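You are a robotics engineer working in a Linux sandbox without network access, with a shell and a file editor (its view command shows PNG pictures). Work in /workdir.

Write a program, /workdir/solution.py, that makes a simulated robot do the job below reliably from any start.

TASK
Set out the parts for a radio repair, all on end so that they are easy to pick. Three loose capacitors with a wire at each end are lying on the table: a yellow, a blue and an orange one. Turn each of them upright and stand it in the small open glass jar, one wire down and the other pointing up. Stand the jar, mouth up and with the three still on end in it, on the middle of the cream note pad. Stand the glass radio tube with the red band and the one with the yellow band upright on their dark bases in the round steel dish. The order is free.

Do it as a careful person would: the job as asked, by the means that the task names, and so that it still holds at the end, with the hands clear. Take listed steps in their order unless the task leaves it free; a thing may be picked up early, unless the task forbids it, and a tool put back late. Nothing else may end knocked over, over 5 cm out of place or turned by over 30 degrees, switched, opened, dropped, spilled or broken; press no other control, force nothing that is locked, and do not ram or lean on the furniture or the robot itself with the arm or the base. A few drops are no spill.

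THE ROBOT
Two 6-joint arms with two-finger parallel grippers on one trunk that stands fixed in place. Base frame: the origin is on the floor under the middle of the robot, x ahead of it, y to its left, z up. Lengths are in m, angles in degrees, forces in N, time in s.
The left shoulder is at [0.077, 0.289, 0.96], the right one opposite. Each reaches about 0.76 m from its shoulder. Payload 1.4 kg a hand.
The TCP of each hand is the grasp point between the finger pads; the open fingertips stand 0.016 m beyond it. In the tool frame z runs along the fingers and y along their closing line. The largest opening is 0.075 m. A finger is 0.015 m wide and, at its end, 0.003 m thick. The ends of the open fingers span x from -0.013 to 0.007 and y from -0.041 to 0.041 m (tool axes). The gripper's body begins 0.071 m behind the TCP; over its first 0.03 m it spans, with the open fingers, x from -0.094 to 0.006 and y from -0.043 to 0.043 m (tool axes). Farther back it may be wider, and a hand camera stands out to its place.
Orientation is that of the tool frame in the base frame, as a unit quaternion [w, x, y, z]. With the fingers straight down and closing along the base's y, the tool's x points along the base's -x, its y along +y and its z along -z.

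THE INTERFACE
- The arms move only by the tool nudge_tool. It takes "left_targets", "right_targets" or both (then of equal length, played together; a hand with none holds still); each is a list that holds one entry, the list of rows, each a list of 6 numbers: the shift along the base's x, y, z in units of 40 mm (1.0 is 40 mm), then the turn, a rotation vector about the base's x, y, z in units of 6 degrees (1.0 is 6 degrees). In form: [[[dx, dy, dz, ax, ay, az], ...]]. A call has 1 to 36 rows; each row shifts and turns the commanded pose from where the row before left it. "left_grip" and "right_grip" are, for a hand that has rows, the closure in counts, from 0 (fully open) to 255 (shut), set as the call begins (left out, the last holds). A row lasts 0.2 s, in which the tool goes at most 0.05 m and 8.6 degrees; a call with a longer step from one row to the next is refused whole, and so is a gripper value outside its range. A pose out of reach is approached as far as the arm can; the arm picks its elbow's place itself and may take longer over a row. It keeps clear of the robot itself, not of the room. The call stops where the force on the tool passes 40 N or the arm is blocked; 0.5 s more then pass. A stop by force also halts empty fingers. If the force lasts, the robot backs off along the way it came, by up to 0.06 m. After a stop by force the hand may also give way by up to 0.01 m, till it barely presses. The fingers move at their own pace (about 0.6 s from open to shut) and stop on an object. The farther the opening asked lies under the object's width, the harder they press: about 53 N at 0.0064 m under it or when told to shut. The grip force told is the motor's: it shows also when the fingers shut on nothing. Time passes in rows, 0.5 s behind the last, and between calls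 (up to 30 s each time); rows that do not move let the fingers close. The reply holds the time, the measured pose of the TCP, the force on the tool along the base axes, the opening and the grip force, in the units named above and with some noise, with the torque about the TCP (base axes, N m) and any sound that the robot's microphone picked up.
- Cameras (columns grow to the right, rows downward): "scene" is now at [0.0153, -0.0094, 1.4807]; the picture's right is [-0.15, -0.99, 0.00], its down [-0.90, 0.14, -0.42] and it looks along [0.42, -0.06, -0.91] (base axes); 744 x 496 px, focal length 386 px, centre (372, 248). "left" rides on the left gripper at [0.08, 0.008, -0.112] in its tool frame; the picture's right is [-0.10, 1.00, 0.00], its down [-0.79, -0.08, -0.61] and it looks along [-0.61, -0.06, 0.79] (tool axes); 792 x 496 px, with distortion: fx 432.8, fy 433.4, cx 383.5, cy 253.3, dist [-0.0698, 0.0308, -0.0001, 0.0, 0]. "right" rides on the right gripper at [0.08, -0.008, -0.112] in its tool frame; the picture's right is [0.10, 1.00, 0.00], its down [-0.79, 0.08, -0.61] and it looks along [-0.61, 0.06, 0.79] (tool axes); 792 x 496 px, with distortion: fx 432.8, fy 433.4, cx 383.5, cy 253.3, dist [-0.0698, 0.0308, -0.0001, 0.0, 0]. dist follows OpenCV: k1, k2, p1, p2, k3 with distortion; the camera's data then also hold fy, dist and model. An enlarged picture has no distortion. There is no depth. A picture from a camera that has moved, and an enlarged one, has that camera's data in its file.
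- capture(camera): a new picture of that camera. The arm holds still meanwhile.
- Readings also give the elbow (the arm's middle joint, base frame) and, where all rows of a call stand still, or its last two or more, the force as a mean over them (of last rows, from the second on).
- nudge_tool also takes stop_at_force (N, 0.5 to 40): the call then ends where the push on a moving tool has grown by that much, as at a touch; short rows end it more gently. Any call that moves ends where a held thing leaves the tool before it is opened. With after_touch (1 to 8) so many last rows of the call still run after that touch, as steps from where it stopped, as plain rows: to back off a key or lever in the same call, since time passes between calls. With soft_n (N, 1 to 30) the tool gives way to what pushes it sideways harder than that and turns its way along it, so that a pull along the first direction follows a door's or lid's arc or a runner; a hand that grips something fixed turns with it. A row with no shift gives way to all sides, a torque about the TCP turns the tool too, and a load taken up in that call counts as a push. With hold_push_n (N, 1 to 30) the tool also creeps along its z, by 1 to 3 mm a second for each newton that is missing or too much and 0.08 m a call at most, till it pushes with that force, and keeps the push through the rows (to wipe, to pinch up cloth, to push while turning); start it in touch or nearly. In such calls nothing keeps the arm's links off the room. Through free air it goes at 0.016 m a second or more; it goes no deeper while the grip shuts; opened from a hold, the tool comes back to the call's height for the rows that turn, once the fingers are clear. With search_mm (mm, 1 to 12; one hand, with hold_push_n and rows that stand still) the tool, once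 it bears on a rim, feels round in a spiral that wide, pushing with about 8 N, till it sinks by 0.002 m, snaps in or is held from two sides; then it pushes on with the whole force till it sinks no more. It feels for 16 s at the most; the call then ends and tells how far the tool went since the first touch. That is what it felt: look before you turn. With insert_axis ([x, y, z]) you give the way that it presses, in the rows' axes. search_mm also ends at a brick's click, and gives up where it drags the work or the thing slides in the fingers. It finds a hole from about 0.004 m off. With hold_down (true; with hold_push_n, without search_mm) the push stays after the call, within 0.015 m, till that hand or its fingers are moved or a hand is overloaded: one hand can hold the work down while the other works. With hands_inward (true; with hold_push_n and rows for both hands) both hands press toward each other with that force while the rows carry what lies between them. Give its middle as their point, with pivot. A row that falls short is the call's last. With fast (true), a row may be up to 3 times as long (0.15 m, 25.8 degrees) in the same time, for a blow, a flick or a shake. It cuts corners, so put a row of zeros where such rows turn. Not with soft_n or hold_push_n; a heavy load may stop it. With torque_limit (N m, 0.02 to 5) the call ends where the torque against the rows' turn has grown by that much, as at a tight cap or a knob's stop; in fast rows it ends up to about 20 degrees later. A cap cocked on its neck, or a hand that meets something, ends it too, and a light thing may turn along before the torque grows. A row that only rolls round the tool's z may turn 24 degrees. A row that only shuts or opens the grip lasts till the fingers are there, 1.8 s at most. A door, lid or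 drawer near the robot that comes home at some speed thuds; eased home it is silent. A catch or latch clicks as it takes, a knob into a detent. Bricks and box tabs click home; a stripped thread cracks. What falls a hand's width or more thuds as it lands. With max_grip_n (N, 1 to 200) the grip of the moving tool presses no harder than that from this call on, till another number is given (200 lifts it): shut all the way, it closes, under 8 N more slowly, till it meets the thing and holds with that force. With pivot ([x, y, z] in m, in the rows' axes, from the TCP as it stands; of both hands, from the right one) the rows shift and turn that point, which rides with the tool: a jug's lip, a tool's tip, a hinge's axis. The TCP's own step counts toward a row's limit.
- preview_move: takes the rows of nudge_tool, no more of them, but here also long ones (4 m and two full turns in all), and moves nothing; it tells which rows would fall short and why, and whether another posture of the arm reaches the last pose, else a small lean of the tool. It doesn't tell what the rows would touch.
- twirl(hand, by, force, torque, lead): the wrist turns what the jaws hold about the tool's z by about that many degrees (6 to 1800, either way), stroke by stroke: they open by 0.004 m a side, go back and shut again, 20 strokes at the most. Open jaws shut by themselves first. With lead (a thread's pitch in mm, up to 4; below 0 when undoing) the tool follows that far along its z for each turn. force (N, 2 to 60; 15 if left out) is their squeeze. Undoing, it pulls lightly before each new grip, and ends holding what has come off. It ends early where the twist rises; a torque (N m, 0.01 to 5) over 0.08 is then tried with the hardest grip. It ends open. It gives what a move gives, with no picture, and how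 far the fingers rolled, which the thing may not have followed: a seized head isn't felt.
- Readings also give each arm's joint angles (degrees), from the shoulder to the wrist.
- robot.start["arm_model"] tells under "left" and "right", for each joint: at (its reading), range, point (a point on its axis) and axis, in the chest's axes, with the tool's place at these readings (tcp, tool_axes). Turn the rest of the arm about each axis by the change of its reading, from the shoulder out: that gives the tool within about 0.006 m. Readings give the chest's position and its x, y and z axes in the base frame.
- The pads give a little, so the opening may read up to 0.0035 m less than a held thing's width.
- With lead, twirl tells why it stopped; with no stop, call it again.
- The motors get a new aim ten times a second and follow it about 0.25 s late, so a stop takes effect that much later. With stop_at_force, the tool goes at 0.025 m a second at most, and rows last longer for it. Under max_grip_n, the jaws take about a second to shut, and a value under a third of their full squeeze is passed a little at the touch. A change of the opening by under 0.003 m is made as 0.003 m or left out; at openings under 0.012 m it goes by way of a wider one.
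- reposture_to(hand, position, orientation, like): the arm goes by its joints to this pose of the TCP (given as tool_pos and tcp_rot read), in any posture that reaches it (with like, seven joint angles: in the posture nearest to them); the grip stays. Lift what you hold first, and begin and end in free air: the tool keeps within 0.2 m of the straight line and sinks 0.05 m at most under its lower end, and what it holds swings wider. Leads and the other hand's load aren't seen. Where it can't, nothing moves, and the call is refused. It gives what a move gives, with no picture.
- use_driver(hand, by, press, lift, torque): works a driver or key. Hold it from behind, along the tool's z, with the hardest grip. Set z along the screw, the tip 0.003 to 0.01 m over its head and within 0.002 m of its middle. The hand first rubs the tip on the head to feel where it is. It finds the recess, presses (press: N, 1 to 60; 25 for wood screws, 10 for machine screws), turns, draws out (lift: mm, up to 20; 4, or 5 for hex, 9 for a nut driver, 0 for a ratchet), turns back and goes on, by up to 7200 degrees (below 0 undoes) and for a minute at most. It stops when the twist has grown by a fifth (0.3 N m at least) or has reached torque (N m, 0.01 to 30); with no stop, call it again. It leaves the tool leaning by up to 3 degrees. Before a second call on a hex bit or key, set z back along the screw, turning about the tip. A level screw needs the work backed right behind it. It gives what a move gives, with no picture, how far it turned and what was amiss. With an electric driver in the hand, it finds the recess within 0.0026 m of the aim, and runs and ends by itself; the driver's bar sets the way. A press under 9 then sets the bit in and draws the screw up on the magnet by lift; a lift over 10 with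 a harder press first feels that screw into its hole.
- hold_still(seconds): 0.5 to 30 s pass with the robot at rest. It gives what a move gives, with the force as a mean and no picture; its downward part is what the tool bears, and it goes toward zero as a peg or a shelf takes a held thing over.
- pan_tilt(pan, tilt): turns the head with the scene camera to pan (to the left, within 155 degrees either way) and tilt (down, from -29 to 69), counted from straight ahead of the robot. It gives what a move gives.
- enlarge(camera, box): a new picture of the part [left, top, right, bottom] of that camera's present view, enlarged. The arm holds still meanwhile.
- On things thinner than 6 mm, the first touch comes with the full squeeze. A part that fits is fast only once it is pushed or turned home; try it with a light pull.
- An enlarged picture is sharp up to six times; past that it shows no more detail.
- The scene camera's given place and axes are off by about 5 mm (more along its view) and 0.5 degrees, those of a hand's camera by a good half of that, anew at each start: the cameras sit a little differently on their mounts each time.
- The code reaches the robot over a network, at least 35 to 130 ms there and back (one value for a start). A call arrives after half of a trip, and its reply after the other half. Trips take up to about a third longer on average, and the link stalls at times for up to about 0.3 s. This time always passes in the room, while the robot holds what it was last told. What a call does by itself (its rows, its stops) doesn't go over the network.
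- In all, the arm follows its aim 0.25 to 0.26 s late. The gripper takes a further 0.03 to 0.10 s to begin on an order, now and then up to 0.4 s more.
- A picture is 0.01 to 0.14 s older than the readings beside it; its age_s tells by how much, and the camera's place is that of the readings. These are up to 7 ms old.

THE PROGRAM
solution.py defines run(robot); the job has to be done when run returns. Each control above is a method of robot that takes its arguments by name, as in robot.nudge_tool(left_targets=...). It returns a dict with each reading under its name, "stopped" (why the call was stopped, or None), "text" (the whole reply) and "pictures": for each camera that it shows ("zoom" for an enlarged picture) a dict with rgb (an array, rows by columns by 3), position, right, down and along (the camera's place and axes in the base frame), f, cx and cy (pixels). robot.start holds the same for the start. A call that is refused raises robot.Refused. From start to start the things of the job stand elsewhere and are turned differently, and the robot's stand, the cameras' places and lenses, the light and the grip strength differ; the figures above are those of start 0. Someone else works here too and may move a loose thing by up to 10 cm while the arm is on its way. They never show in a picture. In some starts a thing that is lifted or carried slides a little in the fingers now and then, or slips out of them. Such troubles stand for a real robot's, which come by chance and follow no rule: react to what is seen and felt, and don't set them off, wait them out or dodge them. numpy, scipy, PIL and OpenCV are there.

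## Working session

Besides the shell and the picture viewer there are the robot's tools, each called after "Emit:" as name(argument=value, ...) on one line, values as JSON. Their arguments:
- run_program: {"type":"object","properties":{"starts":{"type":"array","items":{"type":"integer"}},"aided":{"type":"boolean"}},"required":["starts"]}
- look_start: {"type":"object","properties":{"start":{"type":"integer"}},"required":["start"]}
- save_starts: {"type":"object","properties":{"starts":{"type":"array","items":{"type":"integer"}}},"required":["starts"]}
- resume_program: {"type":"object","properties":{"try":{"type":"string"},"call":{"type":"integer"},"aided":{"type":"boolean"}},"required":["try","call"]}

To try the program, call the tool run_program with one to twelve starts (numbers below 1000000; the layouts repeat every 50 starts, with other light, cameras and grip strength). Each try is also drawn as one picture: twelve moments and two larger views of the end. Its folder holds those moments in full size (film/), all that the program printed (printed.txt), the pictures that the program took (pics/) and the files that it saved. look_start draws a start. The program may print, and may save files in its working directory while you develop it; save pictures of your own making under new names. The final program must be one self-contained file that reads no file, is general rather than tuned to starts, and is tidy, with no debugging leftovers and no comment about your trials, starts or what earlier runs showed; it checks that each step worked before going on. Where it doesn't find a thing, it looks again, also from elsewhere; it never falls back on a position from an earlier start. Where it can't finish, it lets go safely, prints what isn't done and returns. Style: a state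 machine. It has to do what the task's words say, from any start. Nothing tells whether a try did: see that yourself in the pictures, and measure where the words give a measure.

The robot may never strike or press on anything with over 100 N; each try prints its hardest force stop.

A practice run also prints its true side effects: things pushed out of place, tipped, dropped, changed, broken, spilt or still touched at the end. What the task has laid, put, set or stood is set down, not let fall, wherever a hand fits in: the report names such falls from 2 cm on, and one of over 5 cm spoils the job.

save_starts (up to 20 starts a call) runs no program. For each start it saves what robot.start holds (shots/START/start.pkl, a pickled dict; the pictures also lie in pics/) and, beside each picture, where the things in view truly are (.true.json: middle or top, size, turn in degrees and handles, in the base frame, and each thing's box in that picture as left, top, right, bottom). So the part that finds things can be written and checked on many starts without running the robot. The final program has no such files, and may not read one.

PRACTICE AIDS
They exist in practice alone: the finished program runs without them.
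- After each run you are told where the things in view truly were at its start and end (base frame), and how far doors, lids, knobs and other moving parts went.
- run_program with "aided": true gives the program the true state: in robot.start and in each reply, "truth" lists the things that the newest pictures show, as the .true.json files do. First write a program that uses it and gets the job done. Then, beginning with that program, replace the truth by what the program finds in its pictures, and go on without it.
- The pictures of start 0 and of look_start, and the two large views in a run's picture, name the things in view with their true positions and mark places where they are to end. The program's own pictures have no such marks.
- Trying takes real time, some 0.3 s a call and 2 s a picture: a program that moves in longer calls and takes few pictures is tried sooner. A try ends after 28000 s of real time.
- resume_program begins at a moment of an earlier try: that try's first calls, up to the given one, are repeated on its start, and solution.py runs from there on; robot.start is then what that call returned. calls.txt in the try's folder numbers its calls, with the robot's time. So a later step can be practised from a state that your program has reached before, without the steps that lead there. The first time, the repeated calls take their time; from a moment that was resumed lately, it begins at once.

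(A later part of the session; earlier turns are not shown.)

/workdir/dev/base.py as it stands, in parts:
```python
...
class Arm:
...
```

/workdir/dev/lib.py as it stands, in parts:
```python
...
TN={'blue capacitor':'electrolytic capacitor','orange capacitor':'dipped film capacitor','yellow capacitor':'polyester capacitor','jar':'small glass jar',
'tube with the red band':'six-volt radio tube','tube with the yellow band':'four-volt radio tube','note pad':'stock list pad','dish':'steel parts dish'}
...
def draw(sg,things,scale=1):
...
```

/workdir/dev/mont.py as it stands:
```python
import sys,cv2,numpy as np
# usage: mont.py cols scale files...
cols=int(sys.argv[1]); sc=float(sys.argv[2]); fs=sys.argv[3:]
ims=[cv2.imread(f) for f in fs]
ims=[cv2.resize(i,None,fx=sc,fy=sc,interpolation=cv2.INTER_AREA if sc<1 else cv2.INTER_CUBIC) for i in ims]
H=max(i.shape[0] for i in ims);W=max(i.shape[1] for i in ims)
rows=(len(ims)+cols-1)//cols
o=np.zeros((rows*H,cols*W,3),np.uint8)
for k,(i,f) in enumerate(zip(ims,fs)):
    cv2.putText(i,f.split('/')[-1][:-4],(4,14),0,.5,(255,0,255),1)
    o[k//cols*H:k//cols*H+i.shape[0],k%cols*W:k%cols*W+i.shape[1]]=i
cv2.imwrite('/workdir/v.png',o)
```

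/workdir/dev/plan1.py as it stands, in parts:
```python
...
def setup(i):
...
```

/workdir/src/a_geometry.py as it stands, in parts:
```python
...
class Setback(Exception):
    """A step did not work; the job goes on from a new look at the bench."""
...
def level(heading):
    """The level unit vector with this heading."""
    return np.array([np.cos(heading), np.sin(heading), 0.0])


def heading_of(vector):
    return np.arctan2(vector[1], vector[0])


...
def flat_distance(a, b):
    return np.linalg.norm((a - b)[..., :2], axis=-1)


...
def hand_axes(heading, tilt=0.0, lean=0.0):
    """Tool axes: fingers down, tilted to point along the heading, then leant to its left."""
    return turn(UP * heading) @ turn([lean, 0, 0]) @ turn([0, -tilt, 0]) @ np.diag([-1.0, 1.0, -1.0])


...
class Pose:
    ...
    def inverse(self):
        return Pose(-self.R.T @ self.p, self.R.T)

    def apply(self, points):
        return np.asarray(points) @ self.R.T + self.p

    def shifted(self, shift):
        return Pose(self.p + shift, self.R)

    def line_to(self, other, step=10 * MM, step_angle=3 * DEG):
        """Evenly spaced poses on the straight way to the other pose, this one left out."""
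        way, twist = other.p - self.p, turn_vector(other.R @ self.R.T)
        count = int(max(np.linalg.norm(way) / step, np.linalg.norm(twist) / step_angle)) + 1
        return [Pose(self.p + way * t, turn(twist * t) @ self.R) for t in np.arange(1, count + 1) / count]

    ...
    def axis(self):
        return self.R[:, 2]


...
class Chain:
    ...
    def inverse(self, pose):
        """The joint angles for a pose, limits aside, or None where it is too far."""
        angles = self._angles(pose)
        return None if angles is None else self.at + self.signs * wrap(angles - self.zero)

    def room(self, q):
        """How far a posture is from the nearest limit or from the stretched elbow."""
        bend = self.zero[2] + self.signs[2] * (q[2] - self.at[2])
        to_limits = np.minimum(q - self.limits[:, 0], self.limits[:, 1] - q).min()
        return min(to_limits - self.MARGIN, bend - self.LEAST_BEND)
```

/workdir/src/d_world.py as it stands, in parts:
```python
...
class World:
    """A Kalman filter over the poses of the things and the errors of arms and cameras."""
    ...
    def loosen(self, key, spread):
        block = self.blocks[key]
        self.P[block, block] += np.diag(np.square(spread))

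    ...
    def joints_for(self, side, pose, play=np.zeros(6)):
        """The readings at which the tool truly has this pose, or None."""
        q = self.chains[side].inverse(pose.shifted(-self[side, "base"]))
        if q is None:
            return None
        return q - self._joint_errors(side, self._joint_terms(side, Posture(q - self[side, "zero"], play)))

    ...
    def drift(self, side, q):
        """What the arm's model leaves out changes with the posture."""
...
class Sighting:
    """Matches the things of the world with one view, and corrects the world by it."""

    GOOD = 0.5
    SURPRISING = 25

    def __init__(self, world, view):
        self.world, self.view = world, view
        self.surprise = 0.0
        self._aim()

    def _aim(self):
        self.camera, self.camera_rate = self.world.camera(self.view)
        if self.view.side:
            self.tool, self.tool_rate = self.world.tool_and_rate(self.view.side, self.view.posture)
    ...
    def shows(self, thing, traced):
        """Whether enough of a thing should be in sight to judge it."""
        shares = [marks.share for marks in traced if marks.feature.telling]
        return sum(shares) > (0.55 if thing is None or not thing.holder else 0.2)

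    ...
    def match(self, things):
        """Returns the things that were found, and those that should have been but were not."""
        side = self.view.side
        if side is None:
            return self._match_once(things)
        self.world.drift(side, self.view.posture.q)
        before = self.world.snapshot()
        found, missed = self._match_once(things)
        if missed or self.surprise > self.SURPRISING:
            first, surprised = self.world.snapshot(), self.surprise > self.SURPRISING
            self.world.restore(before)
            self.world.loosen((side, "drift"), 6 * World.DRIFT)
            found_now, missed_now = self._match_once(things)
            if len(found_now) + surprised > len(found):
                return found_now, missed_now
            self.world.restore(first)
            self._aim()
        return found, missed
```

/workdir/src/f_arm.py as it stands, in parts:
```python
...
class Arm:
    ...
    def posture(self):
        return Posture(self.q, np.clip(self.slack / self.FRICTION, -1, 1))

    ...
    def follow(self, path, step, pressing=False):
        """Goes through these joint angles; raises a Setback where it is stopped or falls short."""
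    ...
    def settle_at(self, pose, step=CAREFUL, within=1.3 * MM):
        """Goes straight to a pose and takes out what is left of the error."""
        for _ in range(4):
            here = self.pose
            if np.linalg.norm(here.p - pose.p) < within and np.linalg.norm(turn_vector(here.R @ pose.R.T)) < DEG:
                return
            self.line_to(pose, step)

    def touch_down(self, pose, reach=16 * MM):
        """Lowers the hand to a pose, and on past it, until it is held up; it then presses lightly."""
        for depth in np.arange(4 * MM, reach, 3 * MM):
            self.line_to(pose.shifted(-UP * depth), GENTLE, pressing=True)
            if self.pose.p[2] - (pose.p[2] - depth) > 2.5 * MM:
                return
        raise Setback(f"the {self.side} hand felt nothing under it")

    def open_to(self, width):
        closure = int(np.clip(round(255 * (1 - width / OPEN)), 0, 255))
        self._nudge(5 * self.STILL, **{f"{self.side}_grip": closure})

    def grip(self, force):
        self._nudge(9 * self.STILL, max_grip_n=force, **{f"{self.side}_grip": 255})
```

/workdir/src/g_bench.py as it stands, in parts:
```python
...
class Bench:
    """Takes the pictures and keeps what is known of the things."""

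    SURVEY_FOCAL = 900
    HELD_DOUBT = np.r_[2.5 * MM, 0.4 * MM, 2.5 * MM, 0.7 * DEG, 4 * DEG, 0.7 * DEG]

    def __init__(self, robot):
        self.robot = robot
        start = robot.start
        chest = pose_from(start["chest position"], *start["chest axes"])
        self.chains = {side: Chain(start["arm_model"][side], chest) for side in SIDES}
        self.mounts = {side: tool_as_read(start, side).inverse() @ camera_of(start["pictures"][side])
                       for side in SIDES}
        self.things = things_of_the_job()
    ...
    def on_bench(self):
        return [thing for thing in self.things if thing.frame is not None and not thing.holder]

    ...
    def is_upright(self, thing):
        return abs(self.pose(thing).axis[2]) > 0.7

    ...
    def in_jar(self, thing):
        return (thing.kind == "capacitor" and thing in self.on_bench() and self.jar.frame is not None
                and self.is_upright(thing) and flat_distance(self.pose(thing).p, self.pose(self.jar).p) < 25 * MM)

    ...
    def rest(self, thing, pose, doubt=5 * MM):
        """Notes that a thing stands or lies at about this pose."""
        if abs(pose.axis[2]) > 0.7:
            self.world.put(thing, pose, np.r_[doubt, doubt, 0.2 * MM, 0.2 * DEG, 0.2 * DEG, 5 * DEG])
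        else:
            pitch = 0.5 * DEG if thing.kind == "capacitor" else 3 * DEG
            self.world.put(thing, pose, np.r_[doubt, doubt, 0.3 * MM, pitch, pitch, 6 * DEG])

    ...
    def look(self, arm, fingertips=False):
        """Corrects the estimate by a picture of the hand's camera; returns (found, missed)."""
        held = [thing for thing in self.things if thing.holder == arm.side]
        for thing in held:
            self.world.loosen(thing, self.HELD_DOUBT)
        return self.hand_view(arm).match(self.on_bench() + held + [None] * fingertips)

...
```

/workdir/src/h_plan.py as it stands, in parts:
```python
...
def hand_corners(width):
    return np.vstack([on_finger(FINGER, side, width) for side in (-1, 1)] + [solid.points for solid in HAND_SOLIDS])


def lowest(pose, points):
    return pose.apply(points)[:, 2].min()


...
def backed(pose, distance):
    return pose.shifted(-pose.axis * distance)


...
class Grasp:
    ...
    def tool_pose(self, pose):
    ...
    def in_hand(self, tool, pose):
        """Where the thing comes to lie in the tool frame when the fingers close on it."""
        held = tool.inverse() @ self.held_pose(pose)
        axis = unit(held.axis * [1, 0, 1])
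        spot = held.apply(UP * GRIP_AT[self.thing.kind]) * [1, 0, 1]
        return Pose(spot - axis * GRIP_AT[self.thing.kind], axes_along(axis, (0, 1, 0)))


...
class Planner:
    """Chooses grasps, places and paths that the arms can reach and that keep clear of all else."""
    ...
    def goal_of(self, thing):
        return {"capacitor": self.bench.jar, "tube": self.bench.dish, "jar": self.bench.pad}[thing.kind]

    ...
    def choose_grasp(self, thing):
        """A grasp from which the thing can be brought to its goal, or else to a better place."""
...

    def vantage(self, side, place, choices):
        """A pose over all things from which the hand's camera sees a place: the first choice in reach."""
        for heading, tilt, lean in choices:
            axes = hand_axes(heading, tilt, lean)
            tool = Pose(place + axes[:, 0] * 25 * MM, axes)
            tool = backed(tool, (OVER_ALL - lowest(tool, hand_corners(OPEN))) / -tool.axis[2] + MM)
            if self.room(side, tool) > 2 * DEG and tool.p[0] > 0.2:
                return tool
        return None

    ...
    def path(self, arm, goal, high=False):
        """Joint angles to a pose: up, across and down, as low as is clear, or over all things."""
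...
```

```bash
cd /workdir && cat solution.py; cat dev/off1.py; ls runs; ls runs/008_start3 runs/008_start3/pics | head -40
```

```text
import numpy as np, cv2, pickle
from scipy.spatial.transform import Rotation as Rot
def rv(v): return Rot.from_rotvec(v).as_matrix()
def logr(R): return Rot.from_matrix(R).as_rotvec()
def q2R(q): return Rot.from_quat([q[1],q[2],q[3],q[0]]).as_matrix()
DOWN=np.diag([-1.,1.,-1.])
def orient(az,tilt=0,lean=0):
    # az: heading of the tool's -x side; tilt>0: fingers point towards the heading
    return rv([0,0,np.radians(az)])@rv([np.radians(lean),0,0])@rv([0,-np.radians(tilt),0])@DOWN
class Arm:
    def __init__(s,start,side):
        m=start['arm_model'][side]; k=[0,1,3,4,5,6]; s.k=k; s.side=side
        s.at=np.radians(np.array(m['at'])[k]); s.rng=np.radians(np.array(m['range'])[k])
        s.pt=np.array(m['point'])[k]+np.array([0,0,.96]); ax=np.array(m['axis'])[k]; s.ax=ax/np.linalg.norm(ax,axis=1)[:,None]
        s.tcp=np.array(m['tcp'])+np.array([0,0,.96]); s.R=Rot.from_matrix(np.array(m['tool_axes']).T).as_matrix()
    def fk(s,q,jac=False):
        R=np.eye(3);t=np.zeros(3);A=[];P=[]
        for i in range(6):
            A.append(R@s.ax[i]);P.append(R@s.pt[i]+t)
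            Ri=cv2.Rodrigues(s.ax[i]*(q[i]-s.at[i]))[0]
            t=t+R@(s.pt[i]-Ri@s.pt[i]);R=R@Ri
        p=R@s.tcp+t
        if jac:
            A=np.array(A);P=np.array(P)
            return p,R@s.R,np.vstack([np.cross(A,p-P).T,A.T])
        return p,R@s.R
    def ik(s,p,R,q0=None):
        q=s.at.copy() if q0 is None else q0.copy()
        for it in range(60):
            pp,RR,J=s.fk(q,True)
            e=np.r_[p-pp,logr(R@RR.T)]
            if np.abs(e).max()<1e-5: return q
            d=J.T@np.linalg.solve(J@J.T+1e-4*np.eye(6),e)
            d*=min(1,.4/np.abs(d).max())
            q=np.clip(q+d,s.rng[:,0]+.03,s.rng[:,1]-.03)
        return None
class Bot:
    def __init__(s,robot):
        s.r=robot; s.last=robot.start; s.arm={h:Arm(robot.start,h) for h in('left','right')}; s.log=[]
    def pose(s,h): return np.array(s.last[h+'_tool_pos']),q2R(s.last[h+'_tcp_rot'])
    def q(s,h): return np.radians(np.array(s.last[h+'_joint angles'])[[0,1,3,4,5,6]])
    def call(s,name,**k):
        r=getattr(s.r,name)(**k)
        if 'left_tool_pos' in r: s.last=r
        s.log.append((name,k,r))
        return r
    def rows(s,poses):
        return [list(np.r_[(b[0]-a[0])/.04,np.degrees(logr(b[1]@a[1].T))/6]) for a,b in zip(poses[:-1],poses[1:])]
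    def play(s,h,rows,**k):
        for i in range(0,len(rows),36):
            r=s.call('nudge_tool',**{h+'_targets':[[[float(x) for x in w] for w in rows[i:i+36]]]},**k)
            if r['stopped']: print('stopped',r['stopped']); break
        return r
    def line(s,h,p,R,step=.025,**k):
        p0,R0=s.pose(h); w=logr(R@R0.T)
        n=int(max(1,np.ceil(np.linalg.norm(p-p0)/step),np.ceil(np.degrees(np.linalg.norm(w))/6)))
        return s.play(h,s.rows([(p0+(p-p0)*t,rv(w*t)@R0) for t in np.linspace(0,1,n+1)]),**k)
    def joint(s,h,p,R,**k):
        a=s.arm[h]; q0=s.q(h); q1=a.ik(np.array(p),R,q0)
        if q1 is None: q1=a.ik(np.array(p),R)
        if q1 is None: print('no ik',h,p); return None
        n=2
        while True:
            rows=s.rows([a.fk(q0+(q1-q0)*t) for t in np.linspace(0,1,n+1)]); w=np.array(rows)
            if np.linalg.norm(w[:,:3],axis=1).max()<.9 and np.linalg.norm(w[:,3:],axis=1).max()<1.2: break
            n+=1
        return s.play(h,rows,**k)
    def err(s,h,p,R):
        pp,RR=s.pose(h); return np.round((pp-p)*1e3,1),np.round(np.degrees(logr(RR@R.T)),1)
    def save(s,name='log.pkl'): pickle.dump((s.r.start,s.log),open(name,'wb'))
def project(pic,P):
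    R=np.c_[pic['right'],pic['down'],pic['along']]; q=(np.atleast_2d(P)-pic['position'])@R
    x=q[:,0]/q[:,2];y=q[:,1]/q[:,2]
    if pic.get('dist') is not None:
        r2=x*x+y*y;k=1+pic['dist'][0]*r2+pic['dist'][1]*r2*r2; x=x*k;y=y*k
    return np.c_[pic['cx']+pic['f']*x,pic['cy']+pic.get('fy',pic['f'])*y]
def truth(r): return {t['name']:t for t in r['truth']}
CAM={'left':(np.array([.08,.008,-.112]),np.array([[-.10,1,0],[-.79,-.08,-.61],[-.61,-.06,.79]]).T),
     'right':(np.array([.08,-.008,-.112]),np.array([[.10,1,0],[-.79,.08,-.61],[-.61,.06,.79]]).T)}
def run(robot):
    b=Bot(robot); rng=np.random.default_rng(int(robot.start['left_tool_pos'][0]*1e4))
    park={h:(np.array([.24,.5*sg,1.0]),orient(40*sg)) for h,sg in(('left',1),('right',-1))}
    for h in park: b.joint(h,*park[h])
    b.call('pan_tilt',pan=0,tilt=57)
    pic=robot.start['pictures']['scene']; k=pic['f']/900
    def survey():
        for i in (0,1):
            r=b.call('enlarge',camera='scene',box=[372+(i-1)*744*k,248-248*k,372+i*744*k,248+248*k])
    survey()
    T=truth(robot.start)
    for n,kk,r in b.log: T.update(truth(r))
    L=np.array([T[n]['centre'] for n in ['electrolytic capacitor','dipped film capacitor','polyester capacitor','six-volt radio tube','small glass jar']])
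    c=L.mean(0)
    for h,sg in(('left',1),('right',-1)):
        a=b.arm[h]; cp,cR=CAM[h]; base=np.array([.06,.3*sg])
        rad=np.degrees(np.arctan2(*(c[:2]-base)[::-1]))
        def body(q):
            p,R=a.fk(q); return p+np.array([[0,0,.016],[-.1,.05,-.07],[-.1,-.05,-.07],[.11,0,-.11],[0,0,-.2]])@R.T
        def aim(c,az,tilt,lean,z):
            R=orient(az,tilt,lean); d=R@cR@np.array([0,-.27,1]); cam=c-d*((c[2]-(z+(R@cp)[2]))/d[2]); return cam-R@cp,R
        n=0; tries=0
        while n<12 and tries<5000:
            tries+=1
            if n==0: cc,az,tilt,lean,z=c,rad,10,0,.97
            else:
                cc=L[rng.integers(len(L))]*.6+.4*c; az=rad+rng.uniform(-105,105); tilt=rng.uniform(-45,45); lean=rng.uniform(-25,25); z=rng.uniform(.89,.96)
                if n in(3,4): tilt=rng.uniform(-50,-35)
                if n in(5,6): tilt=rng.uniform(25,40)
            p,R=aim(cc,az,tilt,lean,z); q0=b.q(h); q=a.ik(p,R)
            if q is None or q[2]<.55 or p[0]<.2 or body(q)[:,2].min()<.885: 
                if n==0: c=c-[.01,0,0]
                continue
            if min(body(q0+(q-q0)*t)[:,2].min() for t in np.linspace(0,1,12))<.88: continue
            b.joint(h,p,R); b.call('capture',camera=h); n+=1
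        b.joint(h,*park[h])
    survey()
    b.save()
exec(open('/workdir/dev/lib.py').read())
def replay(run,show=None,verbose=True):
    s,log=pickle.load(open(run+'/log.pkl','rb')); T={t['name']:t for t in s['truth']}
    for n,k,r in log: T.update({t['name']:t for t in r['truth']})
    chest=pose_from(s['chest position'],*s['chest axes']); chains={h:Chain(s['arm_model'][h],chest) for h in SIDES}
    mounts={h:tool_read(s,h).inverse()@cam_of(s['pictures'][h]) for h in SIDES}
    things=things_of_the_job(); w=World(chains,mounts,things)
    for th in things:
        w.put(th,true_pose(th,T),np.r_[.4*MM,.4*MM,.2*MM,.3*DEG,.3*DEG,.5*DEG])
    white={h:white_of([r['pictures'][h] for n,k,r in log if h in r.get('pictures',{})][:3]) for h in('left','right','zoom')}
    last=prev=s; ims=[]; out=[]
    for n,k,r in log:
        if n=='nudge_tool': prev=last; last=r
        if n in('capture','enlarge'):
            h=list(r['pictures'])[0]; v=View(r['pictures'][h],white[h])
            if h in SIDES:
                q=chains[h].inverse(v.camera@mounts[h].inverse()); v.side=h; v.width=OPEN
                v.posture=Posture(q,np.clip((np.radians(np.subtract(last[h+'_joint angles'],prev[h+'_joint angles']))[chains[h].moving])/DEG,-1,1))
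            t0=time.time(); sg=Sighting(w,v); c0=sg.camera; f,m=sg.match(things+([None] if h in SIDES and sum(o[0]==h for o in out)<3 else [])); f=[t for t in f if t]; m=[t or Thing('fingers',0,0,0,0) for t in m]; c1=sg.camera
            X=c1.p+c1.axis*.15
            d=(c0@c1.inverse()).apply(X)-X
            if verbose: print(h,'found',[t.name[:2]+t.name[-8:-5] for t in f],'missed',[t.name for t in m],d*1e3,np.degrees(turn_vector(c0.R@c1.R.T)),'%.1fs'%(time.time()-t0))
            out.append((h,len(f),[t.name for t in m],d,turn_vector(c0.R@c1.R.T)))
            if show: ims.append(draw(sg,things+[None]))
    return w,ims,out
if __name__=='__main__':
    w,ims,_=replay(sys.argv[1],True)
    for h in SIDES:
        for n in w.ARM_ERRORS: print(h,n,np.round(w[h,n]*(1e3 if n in('base','mount') else 1/DEG),2).tolist())
    for i,im in enumerate(ims): cv2.imwrite('/tmp/o%02d.png'%i,im)
002_start1
004_start0
005_start3
005_start5
006_start4
007_start3
008_start1
008_start10
008_start11
008_start14
008_start18
008_start2
008_start21
008_start26
008_start27
008_start6
008_start7
008_start8ls: cannot access 'runs/008_start3': No such file or directory
ls: cannot access 'runs/008_start3/pics': No such file or directory
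```

```bash
cd /workdir && cp solution.py dev/collect.py && cat > src/i_job.py <<'EOF'


# ---------------------------------------------------------------- the job

class Job:
    """The state machine. Each state is a method that returns the next state, or None at the end."""

    PARK = np.array([0.24, 0.5, 1.0])
    HEAD_VIEWS = [(0, 57), (0, 50), (10, 57), (-10, 57)]
    TRIAL_VIEWS = [(0, 10, 0), (70, 30, 0), (80, -45, 0), (0, 0, 20), (-70, 30, 0), (-80, -45, 0)]
    GRIP_FORCE = {"capacitor": 20, "tube": 20, "jar": 25}
    TRIES = 6

    def __init__(self, robot):
        self.robot = robot
        self.bench = Bench(robot)
        self.world = self.bench.world
        self.planner = Planner(self.bench)
        self.arms = {side: Arm(robot, side, self.bench.chains[side], self.world) for side in SIDES}
        self.calibrated = False
        self.tries = {thing: 0 for thing in self.bench.things}
        self.setbacks = 0
        self.arm = self.thing = self.grasp = self.direct = self.placing = None

    def run(self):
        state = self.prepare
        while state:
            try:
                state = state()
            except Setback as setback:
                print(f"Setback: {setback}.")
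                self.setbacks += 1
                state = self.recover if self.setbacks < 3 else None

    # -- what the states share

    def travel(self, arm, goal, step=FAST, high=False):
        arm.follow(self.planner.path(arm, goal, high), step)

    def park(self, arm):
        sign = SIDES[arm.side]
        pose = Pose(self.PARK * [1, sign, 1], hand_axes(40 * DEG * sign))
        if np.linalg.norm(arm.pose.p - pose.p) > 0.05:
            self.travel(arm, pose, high=True)

    def expect(self, *things):
        """Takes a picture with the working hand, which must show these things where they should be."""
        found, _ = self.bench.look(self.arm)
        for thing in things:
            if thing not in found:
                raise Setback(f"the {thing.name} is not seen where it should be")

    def is_done(self, thing):
        bench, goal = self.bench, self.planner.goal_of(thing)
        if thing.frame is None or goal.frame is None:
            return False
        if thing.kind == "capacitor":
            return bench.in_jar(thing)
        reach = 10 * MM if thing.kind == "jar" else 45 * MM
        return bench.is_upright(thing) and flat_distance(bench.pose(thing).p, bench.pose(goal).p) < reach

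    def undone(self):
        bench = self.bench
        order = bench.tubes + [bench.jar] + sorted(bench.capacitors, key=lambda thing: -thing.width)
        return [thing for thing in order if not self.is_done(thing)]

    # -- the states

    def prepare(self):
        for arm in self.arms.values():
            self.park(arm)
        self.robot.pan_tilt(pan=self.HEAD_VIEWS[0][0], tilt=self.HEAD_VIEWS[0][1])
        return self.survey

    def survey(self):
        for arm in self.arms.values():
            self.park(arm)
        self.bench.survey()
        return self.choose if self.calibrated else self.calibrate

    def calibrate(self):
        """Each hand looks at the things from several sides, which shows the errors of its arm."""
        bench, planner = self.bench, self.planner
        middle = np.mean([bench.pose(thing).p for thing in bench.on_bench()], axis=0)
        for side, arm in self.arms.items():
            place = np.array([min(middle[0], 0.46), middle[1] + 0.1 * SIDES[side], TABLE])
            bearing = planner.bearing(side, place)
            for count, (off, tilt, lean) in enumerate(self.TRIAL_VIEWS):
                pose = planner.vantage(side, place, [(bearing + off * share * DEG, tilt * share * DEG, lean * DEG)
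                                                     for share in (1.0, 0.85, 0.7, 0.5)])
                if pose is not None:
                    self.travel(arm, pose, high=True)
                    bench.look(arm, fingertips=count < 3)
            self.park(arm)
        self.calibrated = True
        return self.survey

    def choose(self):
        for thing in sorted(self.undone(), key=lambda thing: self.tries[thing] // 3):
            if self.tries[thing] < self.TRIES and None not in (thing.holder or 0, ) and thing.frame is not None:
                self.grasp, self.direct = self.planner.choose_grasp(thing)
                if self.grasp:
                    self.tries[thing] += 1
                    self.thing, self.arm = thing, self.arms[self.grasp.side]
                    return self.approach
        return self.finish

    def approach(self):
        arm, grasp, thing = self.arm, self.grasp, self.thing
        arm.open_to(grasp.opening)
        tool = grasp.tool_pose(self.bench.pose(thing))
        heading, bearing = heading_of(-tool.R[:, 0]), self.planner.bearing(arm.side, tool.p)
        vantage = self.planner.vantage(arm.side, tool.p, [(heading, grasp.tilt, grasp.lean)] + [
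            (way, tilt * DEG, 0.0) for way in (heading, bearing) for tilt in (15, 30, 45)])
        if vantage is not None:
            self.travel(arm, vantage, high=True)
            self.expect(thing)
        self.travel(arm, backed(grasp.tool_pose(self.bench.pose(thing)), BACK), CAREFUL)
        self.expect(thing)
        return self.take

    def take(self):
        arm, grasp, thing = self.arm, self.grasp, self.thing
        aim = lambda: grasp.tool_pose(self.bench.pose(thing))
        arm.settle_at(backed(aim(), BACK))
        if grasp.lying:
            arm.settle_at(aim().shifted(UP * 8 * MM))
            self.expect(thing)
            arm.settle_at(aim().shifted(UP * 6 * MM), GENTLE)
            arm.touch_down(aim())
        else:
            arm.settle_at(aim())
            self.expect(thing)
            arm.settle_at(aim(), GENTLE)
        held = grasp.in_hand(arm.pose, self.bench.pose(thing))
        arm.grip(self.GRIP_FORCE[thing.kind])
        if not -5 * MM < arm.width - thing.width < 3 * MM:
            raise Setback(f"the fingers did not close on the {thing.name}")
        self.world.put(thing, held, np.r_[2 * MM, 0.5 * MM, 2 * MM, 2 * DEG, 2 * DEG, 2 * DEG], holder=arm.side)
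        arm.line_to(arm.pose.shifted(UP * 25 * MM), CAREFUL)
        self.expect(thing)
        return self.carry

    def plan_placing(self):
        plan = self.planner.at_goal if self.direct else self.planner.on_free_spot
        self.placing = plan(self.arm.side, self.thing, self.bench.pose(self.thing))
        if self.placing is None:
            raise Setback(f"no way to set the {self.thing.name} down")
        self.target = self.placing.tool @ self.bench.pose(self.thing)
        self.anchor = self.bench.pose(self.placing.base).p if self.placing.base else None

    def aim(self, above=0.0):
        shift = self.bench.pose(self.placing.base).p - self.anchor if self.placing.base else 0.0
        return self.target.shifted(shift + UP * above) @ self.bench.pose(self.thing).inverse()

    def carry(self):
        self.plan_placing()
        self.travel(self.arm, self.aim(self.placing.rise), CAREFUL * 1.5)
        self.expect(self.thing, *filter(None, [self.placing.base]))
        return self.insert if self.placing.base is self.bench.jar else self.set_down

    def set_down(self):
        arm, thing = self.arm, self.thing
        arm.settle_at(self.aim(self.placing.rise))
        arm.settle_at(self.aim(8 * MM))
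        self.expect(thing)
        arm.settle_at(self.aim(6 * MM), GENTLE)
        arm.touch_down(self.aim())
        print("touch", (arm.pose.p - self.aim().p) * 1e3)
        return self.release

    def insert(self):
        arm, thing = self.arm, self.thing
        for above in (self.placing.rise, 25 * MM, 0.0):
            arm.settle_at(self.aim(above), CAREFUL / 2)
            self.expect(thing, self.bench.jar)
            arm.settle_at(self.aim(above), GENTLE)
        return self.release

    def release(self):
        arm, thing = self.arm, self.thing
        pose = arm.pose @ self.bench.pose(thing)
        arm.open_to(min(OPEN, thing.width + RELEASE_GAPE[thing.kind]))
        self.bench.rest(thing, pose, 2 * MM)
        if self.placing.base is self.bench.jar:
            self.bench.look(arm)
            arm.line_to(arm.pose.shifted(UP * 60 * MM), CAREFUL / 2)
        else:
            arm.line_to(backed(arm.pose, BACK), CAREFUL)
        self.bench.look(arm)
        return self.survey

    def recover(self):
        return None

    def finish(self):
        for thing in self.undone():
            print(f"Not done: the {thing.name} is not in its place.")


def run(robot):
    Job(robot).run()
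EOF
cat > solution.py <<'EOF'
exec(open('/workdir/dev/lib.py').read())
exec(open('/workdir/dev/hooks.py').read())
EOF
cat > dev/hooks.py <<'EOF'
# debug wrapper: logs states, looks and errors against the truth (aided runs)
import os,traceback
class Spy:
    def __init__(s,r): s.r=r; s.start=r.start; s.Refused=r.Refused; s.T={}; s.n=0; s.t=0; s.fresh=set(); s.note(r.start); s.log=[]
    def note(s,rep):
        if rep.get('truth'):
            s.T.update({t['name']:t for t in rep['truth']}); s.fresh={t['name'] for t in rep['truth']}
        s.t=rep.get('t',s.t)
    def __getattr__(s,name):
        f=getattr(s.r,name)
        def g(**k):
            s.n+=1; rep=f(**k); s.note(rep)
            if rep.get('stopped'): print('   STOP call',s.n,rep['text'][:300].replace('\n',' '))
            for line in rep.get('text','').split('\n'):
                if 'sound' in line.lower() or 'heard' in line.lower(): print('   call',s.n,line[:200])
            s.last=rep
            s.log.append((s.n,name,{a:b for a,b in k.items()},{a:b for a,b in rep.items() if a not in('pictures','text')}))
            return rep
        return g
CENTRE={'tube with the red band':.042,'tube with the yellow band':.047,'jar':.026,'note pad':.002,'dish':.021}
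def short(t): return 'fing' if t is None else {'capacitor':'c','tube':'t'}.get(t.kind,'')+(t.colour[0].upper() if t.kind in('capacitor','tube') else t.kind)
def err_of(job,th,sg=None):
    spy=job.robot
    if th is None or th.frame is None or TN[th.name] not in spy.fresh: return ''
    t=spy.T[TN[th.name]]; p=job.world.pose(th)
    if th.holder: p=(sg.tool if sg is not None and sg.view.side else job.arms[th.holder].pose)@p
    e=(p.apply(UP*CENTRE.get(th.name,0))-t['centre'])*1e3
    return '(%.1f %.1f %.1f'%tuple(e)+(' tilt %.0f/%s'%(np.degrees(np.arccos(abs(p.axis[2]))),t.get('tilt')) if th.holder or job.bench.in_jar(th) else '')+')'
def run(robot):
    spy=Spy(robot); job=Job(spy); os.makedirs('ov',exist_ok=True); t0=time.time(); views=[]
    om=Sighting.match
    def match(sg,things):
        f,m=om(sg,things)
        cv2.imwrite('ov/%03d_%s.jpg'%(spy.n,sg.view.side or 'head'),draw(sg,things))
        if sg.view.side:
            focus=[job.thing]+([job.placing.base] if job.placing and job.placing.base else []) if job.thing else []
            print('   %d look %s found %s%s%s %s'%(spy.n,sg.view.side[0],','.join(short(t) for t in f),' MISSED '+','.join(short(t) for t in m) if m else '',' surprise %.0f'%sg.surprise if sg.surprise>15 else '',' '.join(short(t)+err_of(job,t,sg) for t in focus)))
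        return f,m
    Sighting.match=match
    osv=Bench.survey
    def survey(b,*a,**k):
        ch=osv(b,*a,**k); print('   %d survey changed %s lost %s'%(spy.n,[short(t) for t in ch],[short(t) for t in b.things if t.frame is None]),' '.join(short(t)+err_of(job,t) for t in ch if t.frame is not None)); return ch
    Bench.survey=survey
    for name in STATES:
        def wrapd(fn,name=name):
            def g():
                if name not in('survey',): print('%d t=%.0f %s'%(spy.n,spy.t,name),*(([short(job.thing),job.grasp.side,'direct' if job.direct else 'DETOUR','h%.0f t%.0f l%.0f'%(job.grasp.heading/DEG,job.grasp.tilt/DEG,job.grasp.lean/DEG)] if name=='approach' else ['w %.1f'%(job.arm.width*1e3)] if name=='carry' else [])))
                return fn()
            return g
        if hasattr(job,name): setattr(job,name,wrapd(getattr(job,name)))
    try: job.run()
    except Exception: traceback.print_exc(file=sys.stdout)
    print('END calls',spy.n,'t',spy.t,'real %.0f'%(time.time()-t0))
    pickle.dump(spy.log,open('calls.pkl','wb'))
STATES=['prepare','survey','calibrate','choose','approach','take','carry','set_down','insert','release','recover','finish','search','wait','put_aside']
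STATES.remove('choose')
EOF
python3 -c "exec(open('solution.py').read())"
```

```text
(no output)
```

Emit:
run_program(starts=[0], aided=true)

```text
start 0: the program ran to its end; ended at 86 s after 39 calls; force stops 0; side effects: tube is still touched; picture: runs/009_start0/film.png
truly, at the start (base frame, m): electrolytic capacitor middle [0.415, 0.092, 0.766], turned 88.0 degrees; nut jar top [0.541, -0.055, 0.764], turned 9.0 degrees; dipped film capacitor middle [0.443, -0.192, 0.767], turned -176.0 degrees; polyester capacitor middle [0.518, 0.117, 0.765], turned -16.0 degrees; small glass jar middle [0.541, -0.055, 0.786], turned 9.0 degrees; stock list pad middle [0.452, 0.267, 0.762], turned -60.0 degrees; six-volt radio tube middle [0.546, -0.156, 0.802], turned -133.0 degrees; four-volt radio tube middle [0.546, -0.263, 0.807], turned -24.0 degrees; steel parts dish middle [0.49, -0.414, 0.781], turned 124.0 degrees; old paper capacitor middle [0.635, -0.285, 0.768], turned -80.0 degrees; jar lid middle [0.62, 0.25, 0.766], turned -90.0 degrees; large carbon resistor middle [0.635, -0.05, 0.764], turned -82.0 degrees
truly, at the end (base frame, m): electrolytic capacitor middle [0.415, 0.092, 0.766], turned 88.0 degrees; nut jar top [0.541, -0.055, 0.764], turned 9.0 degrees; dipped film capacitor middle [0.443, -0.192, 0.767], turned -176.0 degrees; polyester capacitor middle [0.518, 0.117, 0.765], turned -16.0 degrees; small glass jar middle [0.541, -0.055, 0.786], turned 9.0 degrees; stock list pad middle [0.452, 0.267, 0.762], turned -60.0 degrees; six-volt radio tube middle [0.519, -0.418, 0.868], turned -160.0 degrees; dish top [0.49, -0.414, 0.774], turned 124.0 degrees; four-volt radio tube middle [0.546, -0.263, 0.807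], turned -24.0 degrees; steel parts dish middle [0.49, -0.414, 0.781], turned 124.0 degrees; sponge middle [0.55, -0.59, 0.776]; old paper capacitor middle [0.635, -0.285, 0.768], turned -80.0 degrees; parts scale tare button middle [0.654, -0.56, 0.779], slid to -0.0 (shut 0.0, open 0.002); tester range dial middle [0.743, -0.334, 0.808], turned to 0.0 degrees (shut 0.0, open 120.0); parts scale middle [0.74, -0.505, 0.769], turned -90.0 degrees; tester test key middle [0.741, -0.284, 0.8], slid to -0.0 (shut 0.0, open 0.002)
truly, parts that move: tester test key slides from 0 (shut) to 2 (open) mm: -0 at the start, -0 to -0 on the way, -0 at the end; tester range dial turns from 0 (shut) to 120 (open) degrees: 0 at the start, 0 to 0 on the way, 0 at the end; left sprung contact slides from 0 (shut) to 1 (open) mm: -0 at the start, -0 to -0 on the way, -0 at the end; parts scale tare button slides from 0 (shut) to 2 (open) mm: -0 at the start, -0 to -0 on the way, -0 at the end
0 t=0 prepare
   5 survey changed ['dish', 'pad', 'tY', 'tR', 'jar', 'cY', 'cO', 'cB'] lost [] dish(-8.0 -1.1 0.0) pad(-5.8 0.9 0.0) tY(-7.0 -1.6 0.0) tR(-7.0 -1.3 0.0) jar(-7.4 -0.8 -0.0) cY(-5.8 -0.0 -0.0) cO(-6.7 -1.5 -0.0) cB(-6.4 0.2 -0.0)
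5 t=8 calibrate
   7 look l found cO,cY,jar,tR,fing 
   9 look l found cB,cY,jar,tR,pad,fing 
   11 look l found cB,cO 
   14 look r found cB,cO,cY,tR,tY,fing 
   16 look r found cB,cO,cY,jar,tR,tY,pad,fing 
   18 look r found cO,jar,tR,tY 
   21 survey changed [] lost [] 
21 t=53 approach tR right direct h17 t30 l0
   24 look r found cY,jar,tR,tY tR(-5.6 -1.1 0.1)
   26 look r found jar,tR,tY tR(-5.5 -1.1 0.1)
26 t=63 take
   32 look r found jar,tR tR(-5.7 -1.0 0.1)
   37 look r found jar,tR tR(-9.1 -2.1 1.0 tilt 4/1)
37 t=79 carry w 30.7
   39 look r found tY,tR tR(-8.3 -2.7 -0.7 tilt 1/4) dish(-8.1 -1.8 0.0)
Setback: the dish is not seen where it should be.
39 t=86 recover
END calls 39 t 86.2 real 68
```

```bash
cd /workdir && ls runs/009_start0/ov && python3 dev/mont.py 2 1 runs/009_start0/ov/{026_right,032_right,037_right,039_right}.jpg
```

```text
005_head.jpg
007_left.jpg
009_left.jpg
011_left.jpg
014_right.jpg
016_right.jpg
018_right.jpg
021_head.jpg
024_right.jpg
026_right.jpg
032_right.jpg
037_right.jpg
039_right.jpg
```

View /workdir/v.png

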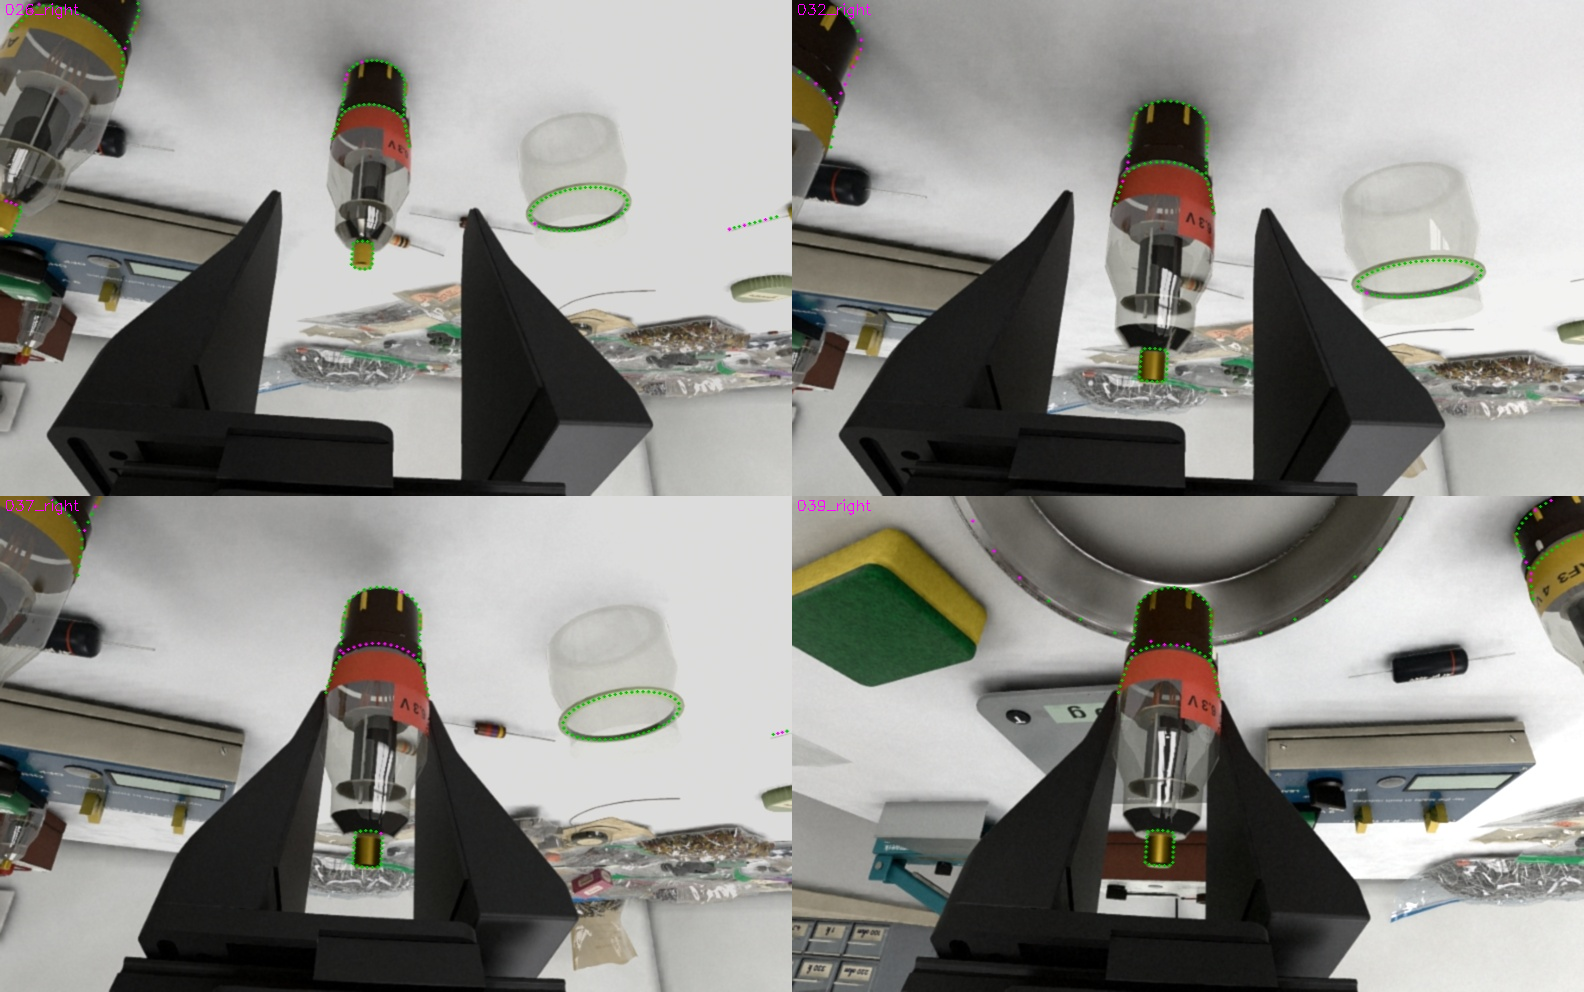

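```bash
cd /workdir && export OMP_NUM_THREADS=1 OPENBLAS_NUM_THREADS=1 && cat > /tmp/t.py <<'EOF'
exec(open('/workdir/dev/plan1.py').read().split("if __name__")[0])
r,b=setup(0); pl=Planner(b)
print(np.degrees(b.chains['left'].limits).T)
for x in(.42,.46):
 place=np.array([x,.1,TABLE]); be=pl.bearing('left',place)
 for off,tilt,lean in Job.TRIAL_VIEWS+[(0,30,0),(50,0,0),(90,0,0),(90,15,0),(-90,15,0),(130,-40,0),(0,-20,0)]:
    axes=hand_axes(be+off*DEG,tilt*DEG,lean*DEG); tool=Pose(place+axes[:,0]*25*MM,axes)
    tool=backed(tool,(OVER_ALL-lowest(tool,hand_corners(OPEN)))/-tool.axis[2]+MM)
    q=b.world.joints_for('left',tool)
    print(off,tilt,lean,np.round(tool.p*1e3),None if q is None else np.degrees(q),'%.0f'%(pl.room('left',tool)/DEG))
EOF
python3 /tmp/t.py
```

```text
[[-148.  -88.    2.  -88.    2. -118.]
 [ 173.  118.  175.   88.  178.  118.]]
0 10 0 [376. 125. 903.] [29.  21.7 95.4 52.9 90.   0. ] 31
70 30 0 [336.  27. 903.] [ 51.3  27.5  87.9  65.9 120.   92.7] 18
80 -45 0 [492. 189. 910.] None -57
0 0 20 [371.  63. 915.] [ 43.8  43.1  62.5  79.7 109.3  15.6] 4
-70 30 0 [438. 210. 903.] [  6.7  27.5  87.9  65.9  60.  -92.6] 18
-80 -45 0 [383.  -8. 910.] None -57
0 30 0 [323. 154. 903.] [ 29.   -8.3 132.5  25.8  90.    0. ] 39
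50 0 0 [397.  91. 902.] [27.1 35.7 75.3 69.  90.  48. ] 15
90 0 0 [408.  78. 902.] [26.4 32.8 79.9 67.2 90.  87.4] 17
90 15 0 [389.  44. 903.] [ 38.   34.5  75.8  72.1 104.8  99.3] 12
-90 15 0 [451. 156. 903.] [ 20.1  34.5  75.8  72.1  75.2 -99.2] 12
130 -40 0 [404. 185. 902.] [ -4.2  17.3 119.3  37.7  50.3  98.8] 15
0 -20 0 [442.  88. 903.] None -57
0 10 0 [415. 123. 903.] [26.5 29.4 84.1 56.5 90.   0. ] 28
70 30 0 [379.  23. 903.] [ 47.   34.8  76.6  68.8 120.   90.6] 15
80 -45 0 [528. 192. 910.] None -57
0 0 20 [412.  61. 915.] [ 40.2  55.   41.1  88.8 109.4  14.5] -5
-70 30 0 [473. 211. 903.] [  6.1  34.8  76.6  68.8  60.  -90.5] 15
-80 -45 0 [427. -10. 910.] None -57
0 30 0 [360. 150. 903.] [ 26.5  -0.3 125.2  25.1  90.    0. ] 46
50 0 0 [437.  90. 902.] [24.7 45.3 59.3 75.5 90.  48.2] 9
90 0 0 [449.  78. 902.] [24.1 41.8 65.3 72.9 90.  87.6] 11
90 15 0 [431.  43. 903.] [ 34.8  43.7  60.4  78.1 104.8  98.5] 6
-90 15 0 [489. 157. 903.] [ 18.3  43.8  60.3  78.1  75.2 -98.5] 6
130 -40 0 [440. 184. 902.] [ -3.5  22.4 112.2  37.1  50.7 102.9] 11
0 -20 0 [483.  89. 903.] None -57
```

```bash
cd /workdir && python3 - <<'EOF'
import re
def sub(f,a,b,c=1):
    s=open(f).read(); assert a in s,(f,a); open(f,'w').write(s.replace(a,b,c))
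sub('src/d_world.py','''        return sum(shares) > (0.55 if thing is None or not thing.holder else 0.2)''',
'''        large = thing is not None and self.view.side and (thing.holder or thing.kind in ("pad", "dish"))
        return sum(shares) > (0.2 if large else 0.55)''')
sub('src/d_world.py','''        self.world.drift(side, self.view.posture.q)
        before''','''        held = [thing for thing in things if thing is not None and thing.holder]
        self.world.drift(side, self.view.posture.q)
        for thing in held:
            self.world.loosen(thing, self.SLIDE / 8)
        before''')
sub('src/d_world.py','''            self.world.loosen((side, "drift"), 6 * World.DRIFT)
''','''            self.world.loosen((side, "drift"), 6 * World.DRIFT)
            for thing in held:
                self.world.loosen(thing, self.SLIDE)
''')
sub('src/d_world.py','''    SURPRISING = 25
''','''    SURPRISING = 25
    SLIDE = np.r_[4 * MM, 0.8 * MM, 4 * MM, 1.5 * DEG, 6 * DEG, 1.5 * DEG]
''')
sub('src/g_bench.py','''        for thing in held:
            self.world.loosen(thing, self.HELD_DOUBT)
''','')
sub('src/g_bench.py','''    HELD_DOUBT = np.r_[2.5 * MM, 0.4 * MM, 2.5 * MM, 0.7 * DEG, 4 * DEG, 0.7 * DEG]
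''','')
sub('src/h_plan.py','''    def vantage(self, side, place, choices):
        """A pose over all things from which the hand's camera sees a place: the first choice in reach."""
        for heading, tilt, lean in choices:''','''    def vantage(self, side, choices):
        """A pose over all things from which the hand's camera sees a place: the first choice in reach."""
        for place, heading, tilt, lean in choices:''')
sub('src/i_job.py','''            place = np.array([min(middle[0], 0.46), middle[1] + 0.1 * SIDES[side], TABLE])
            bearing = planner.bearing(side, place)
''','''            bearing, base = planner.bearing(side, middle + [0, 0.1 * SIDES[side], 0]), arm.chain.points[0]
            places = [np.r_[base[:2], TABLE] + level(bearing) * reach for reach in (0.42, 0.38, 0.34, 0.3)]
''')
sub('src/i_job.py','''                pose = planner.vantage(side, place, [(bearing + off * share * DEG, tilt * share * DEG, lean * DEG)
                                                     for share in (1.0, 0.85, 0.7, 0.5)])''',
'''                pose = planner.vantage(side, [(place, bearing + off * DEG, tilt * DEG, lean * DEG)
                                              for place in places])''')
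sub('src/i_job.py','''(0, 10, 0), (70, 30, 0), (80, -45, 0), (0, 0, 20), (-70, 30, 0), (-80, -45, 0)''','(0, 10, 0), (60, 25, 0), (115, -40, 0), (0, 0, 15), (-60, 25, 0), (-115, -40, 0)')
sub('src/i_job.py','''self.planner.vantage(arm.side, tool.p, [(heading, grasp.tilt, grasp.lean)] + [
            (way, tilt''','''self.planner.vantage(arm.side, [(tool.p, heading, grasp.tilt, grasp.lean)] + [
            (tool.p, way, tilt''')
sub('src/i_job.py',"np.r_[2 * MM, 0.5 * MM, 2 * MM, 2 * DEG, 2 * DEG, 2 * DEG]","np.r_[MM, 0.5 * MM, MM, DEG, DEG, DEG]")
EOF
```

```text
(no output)
```

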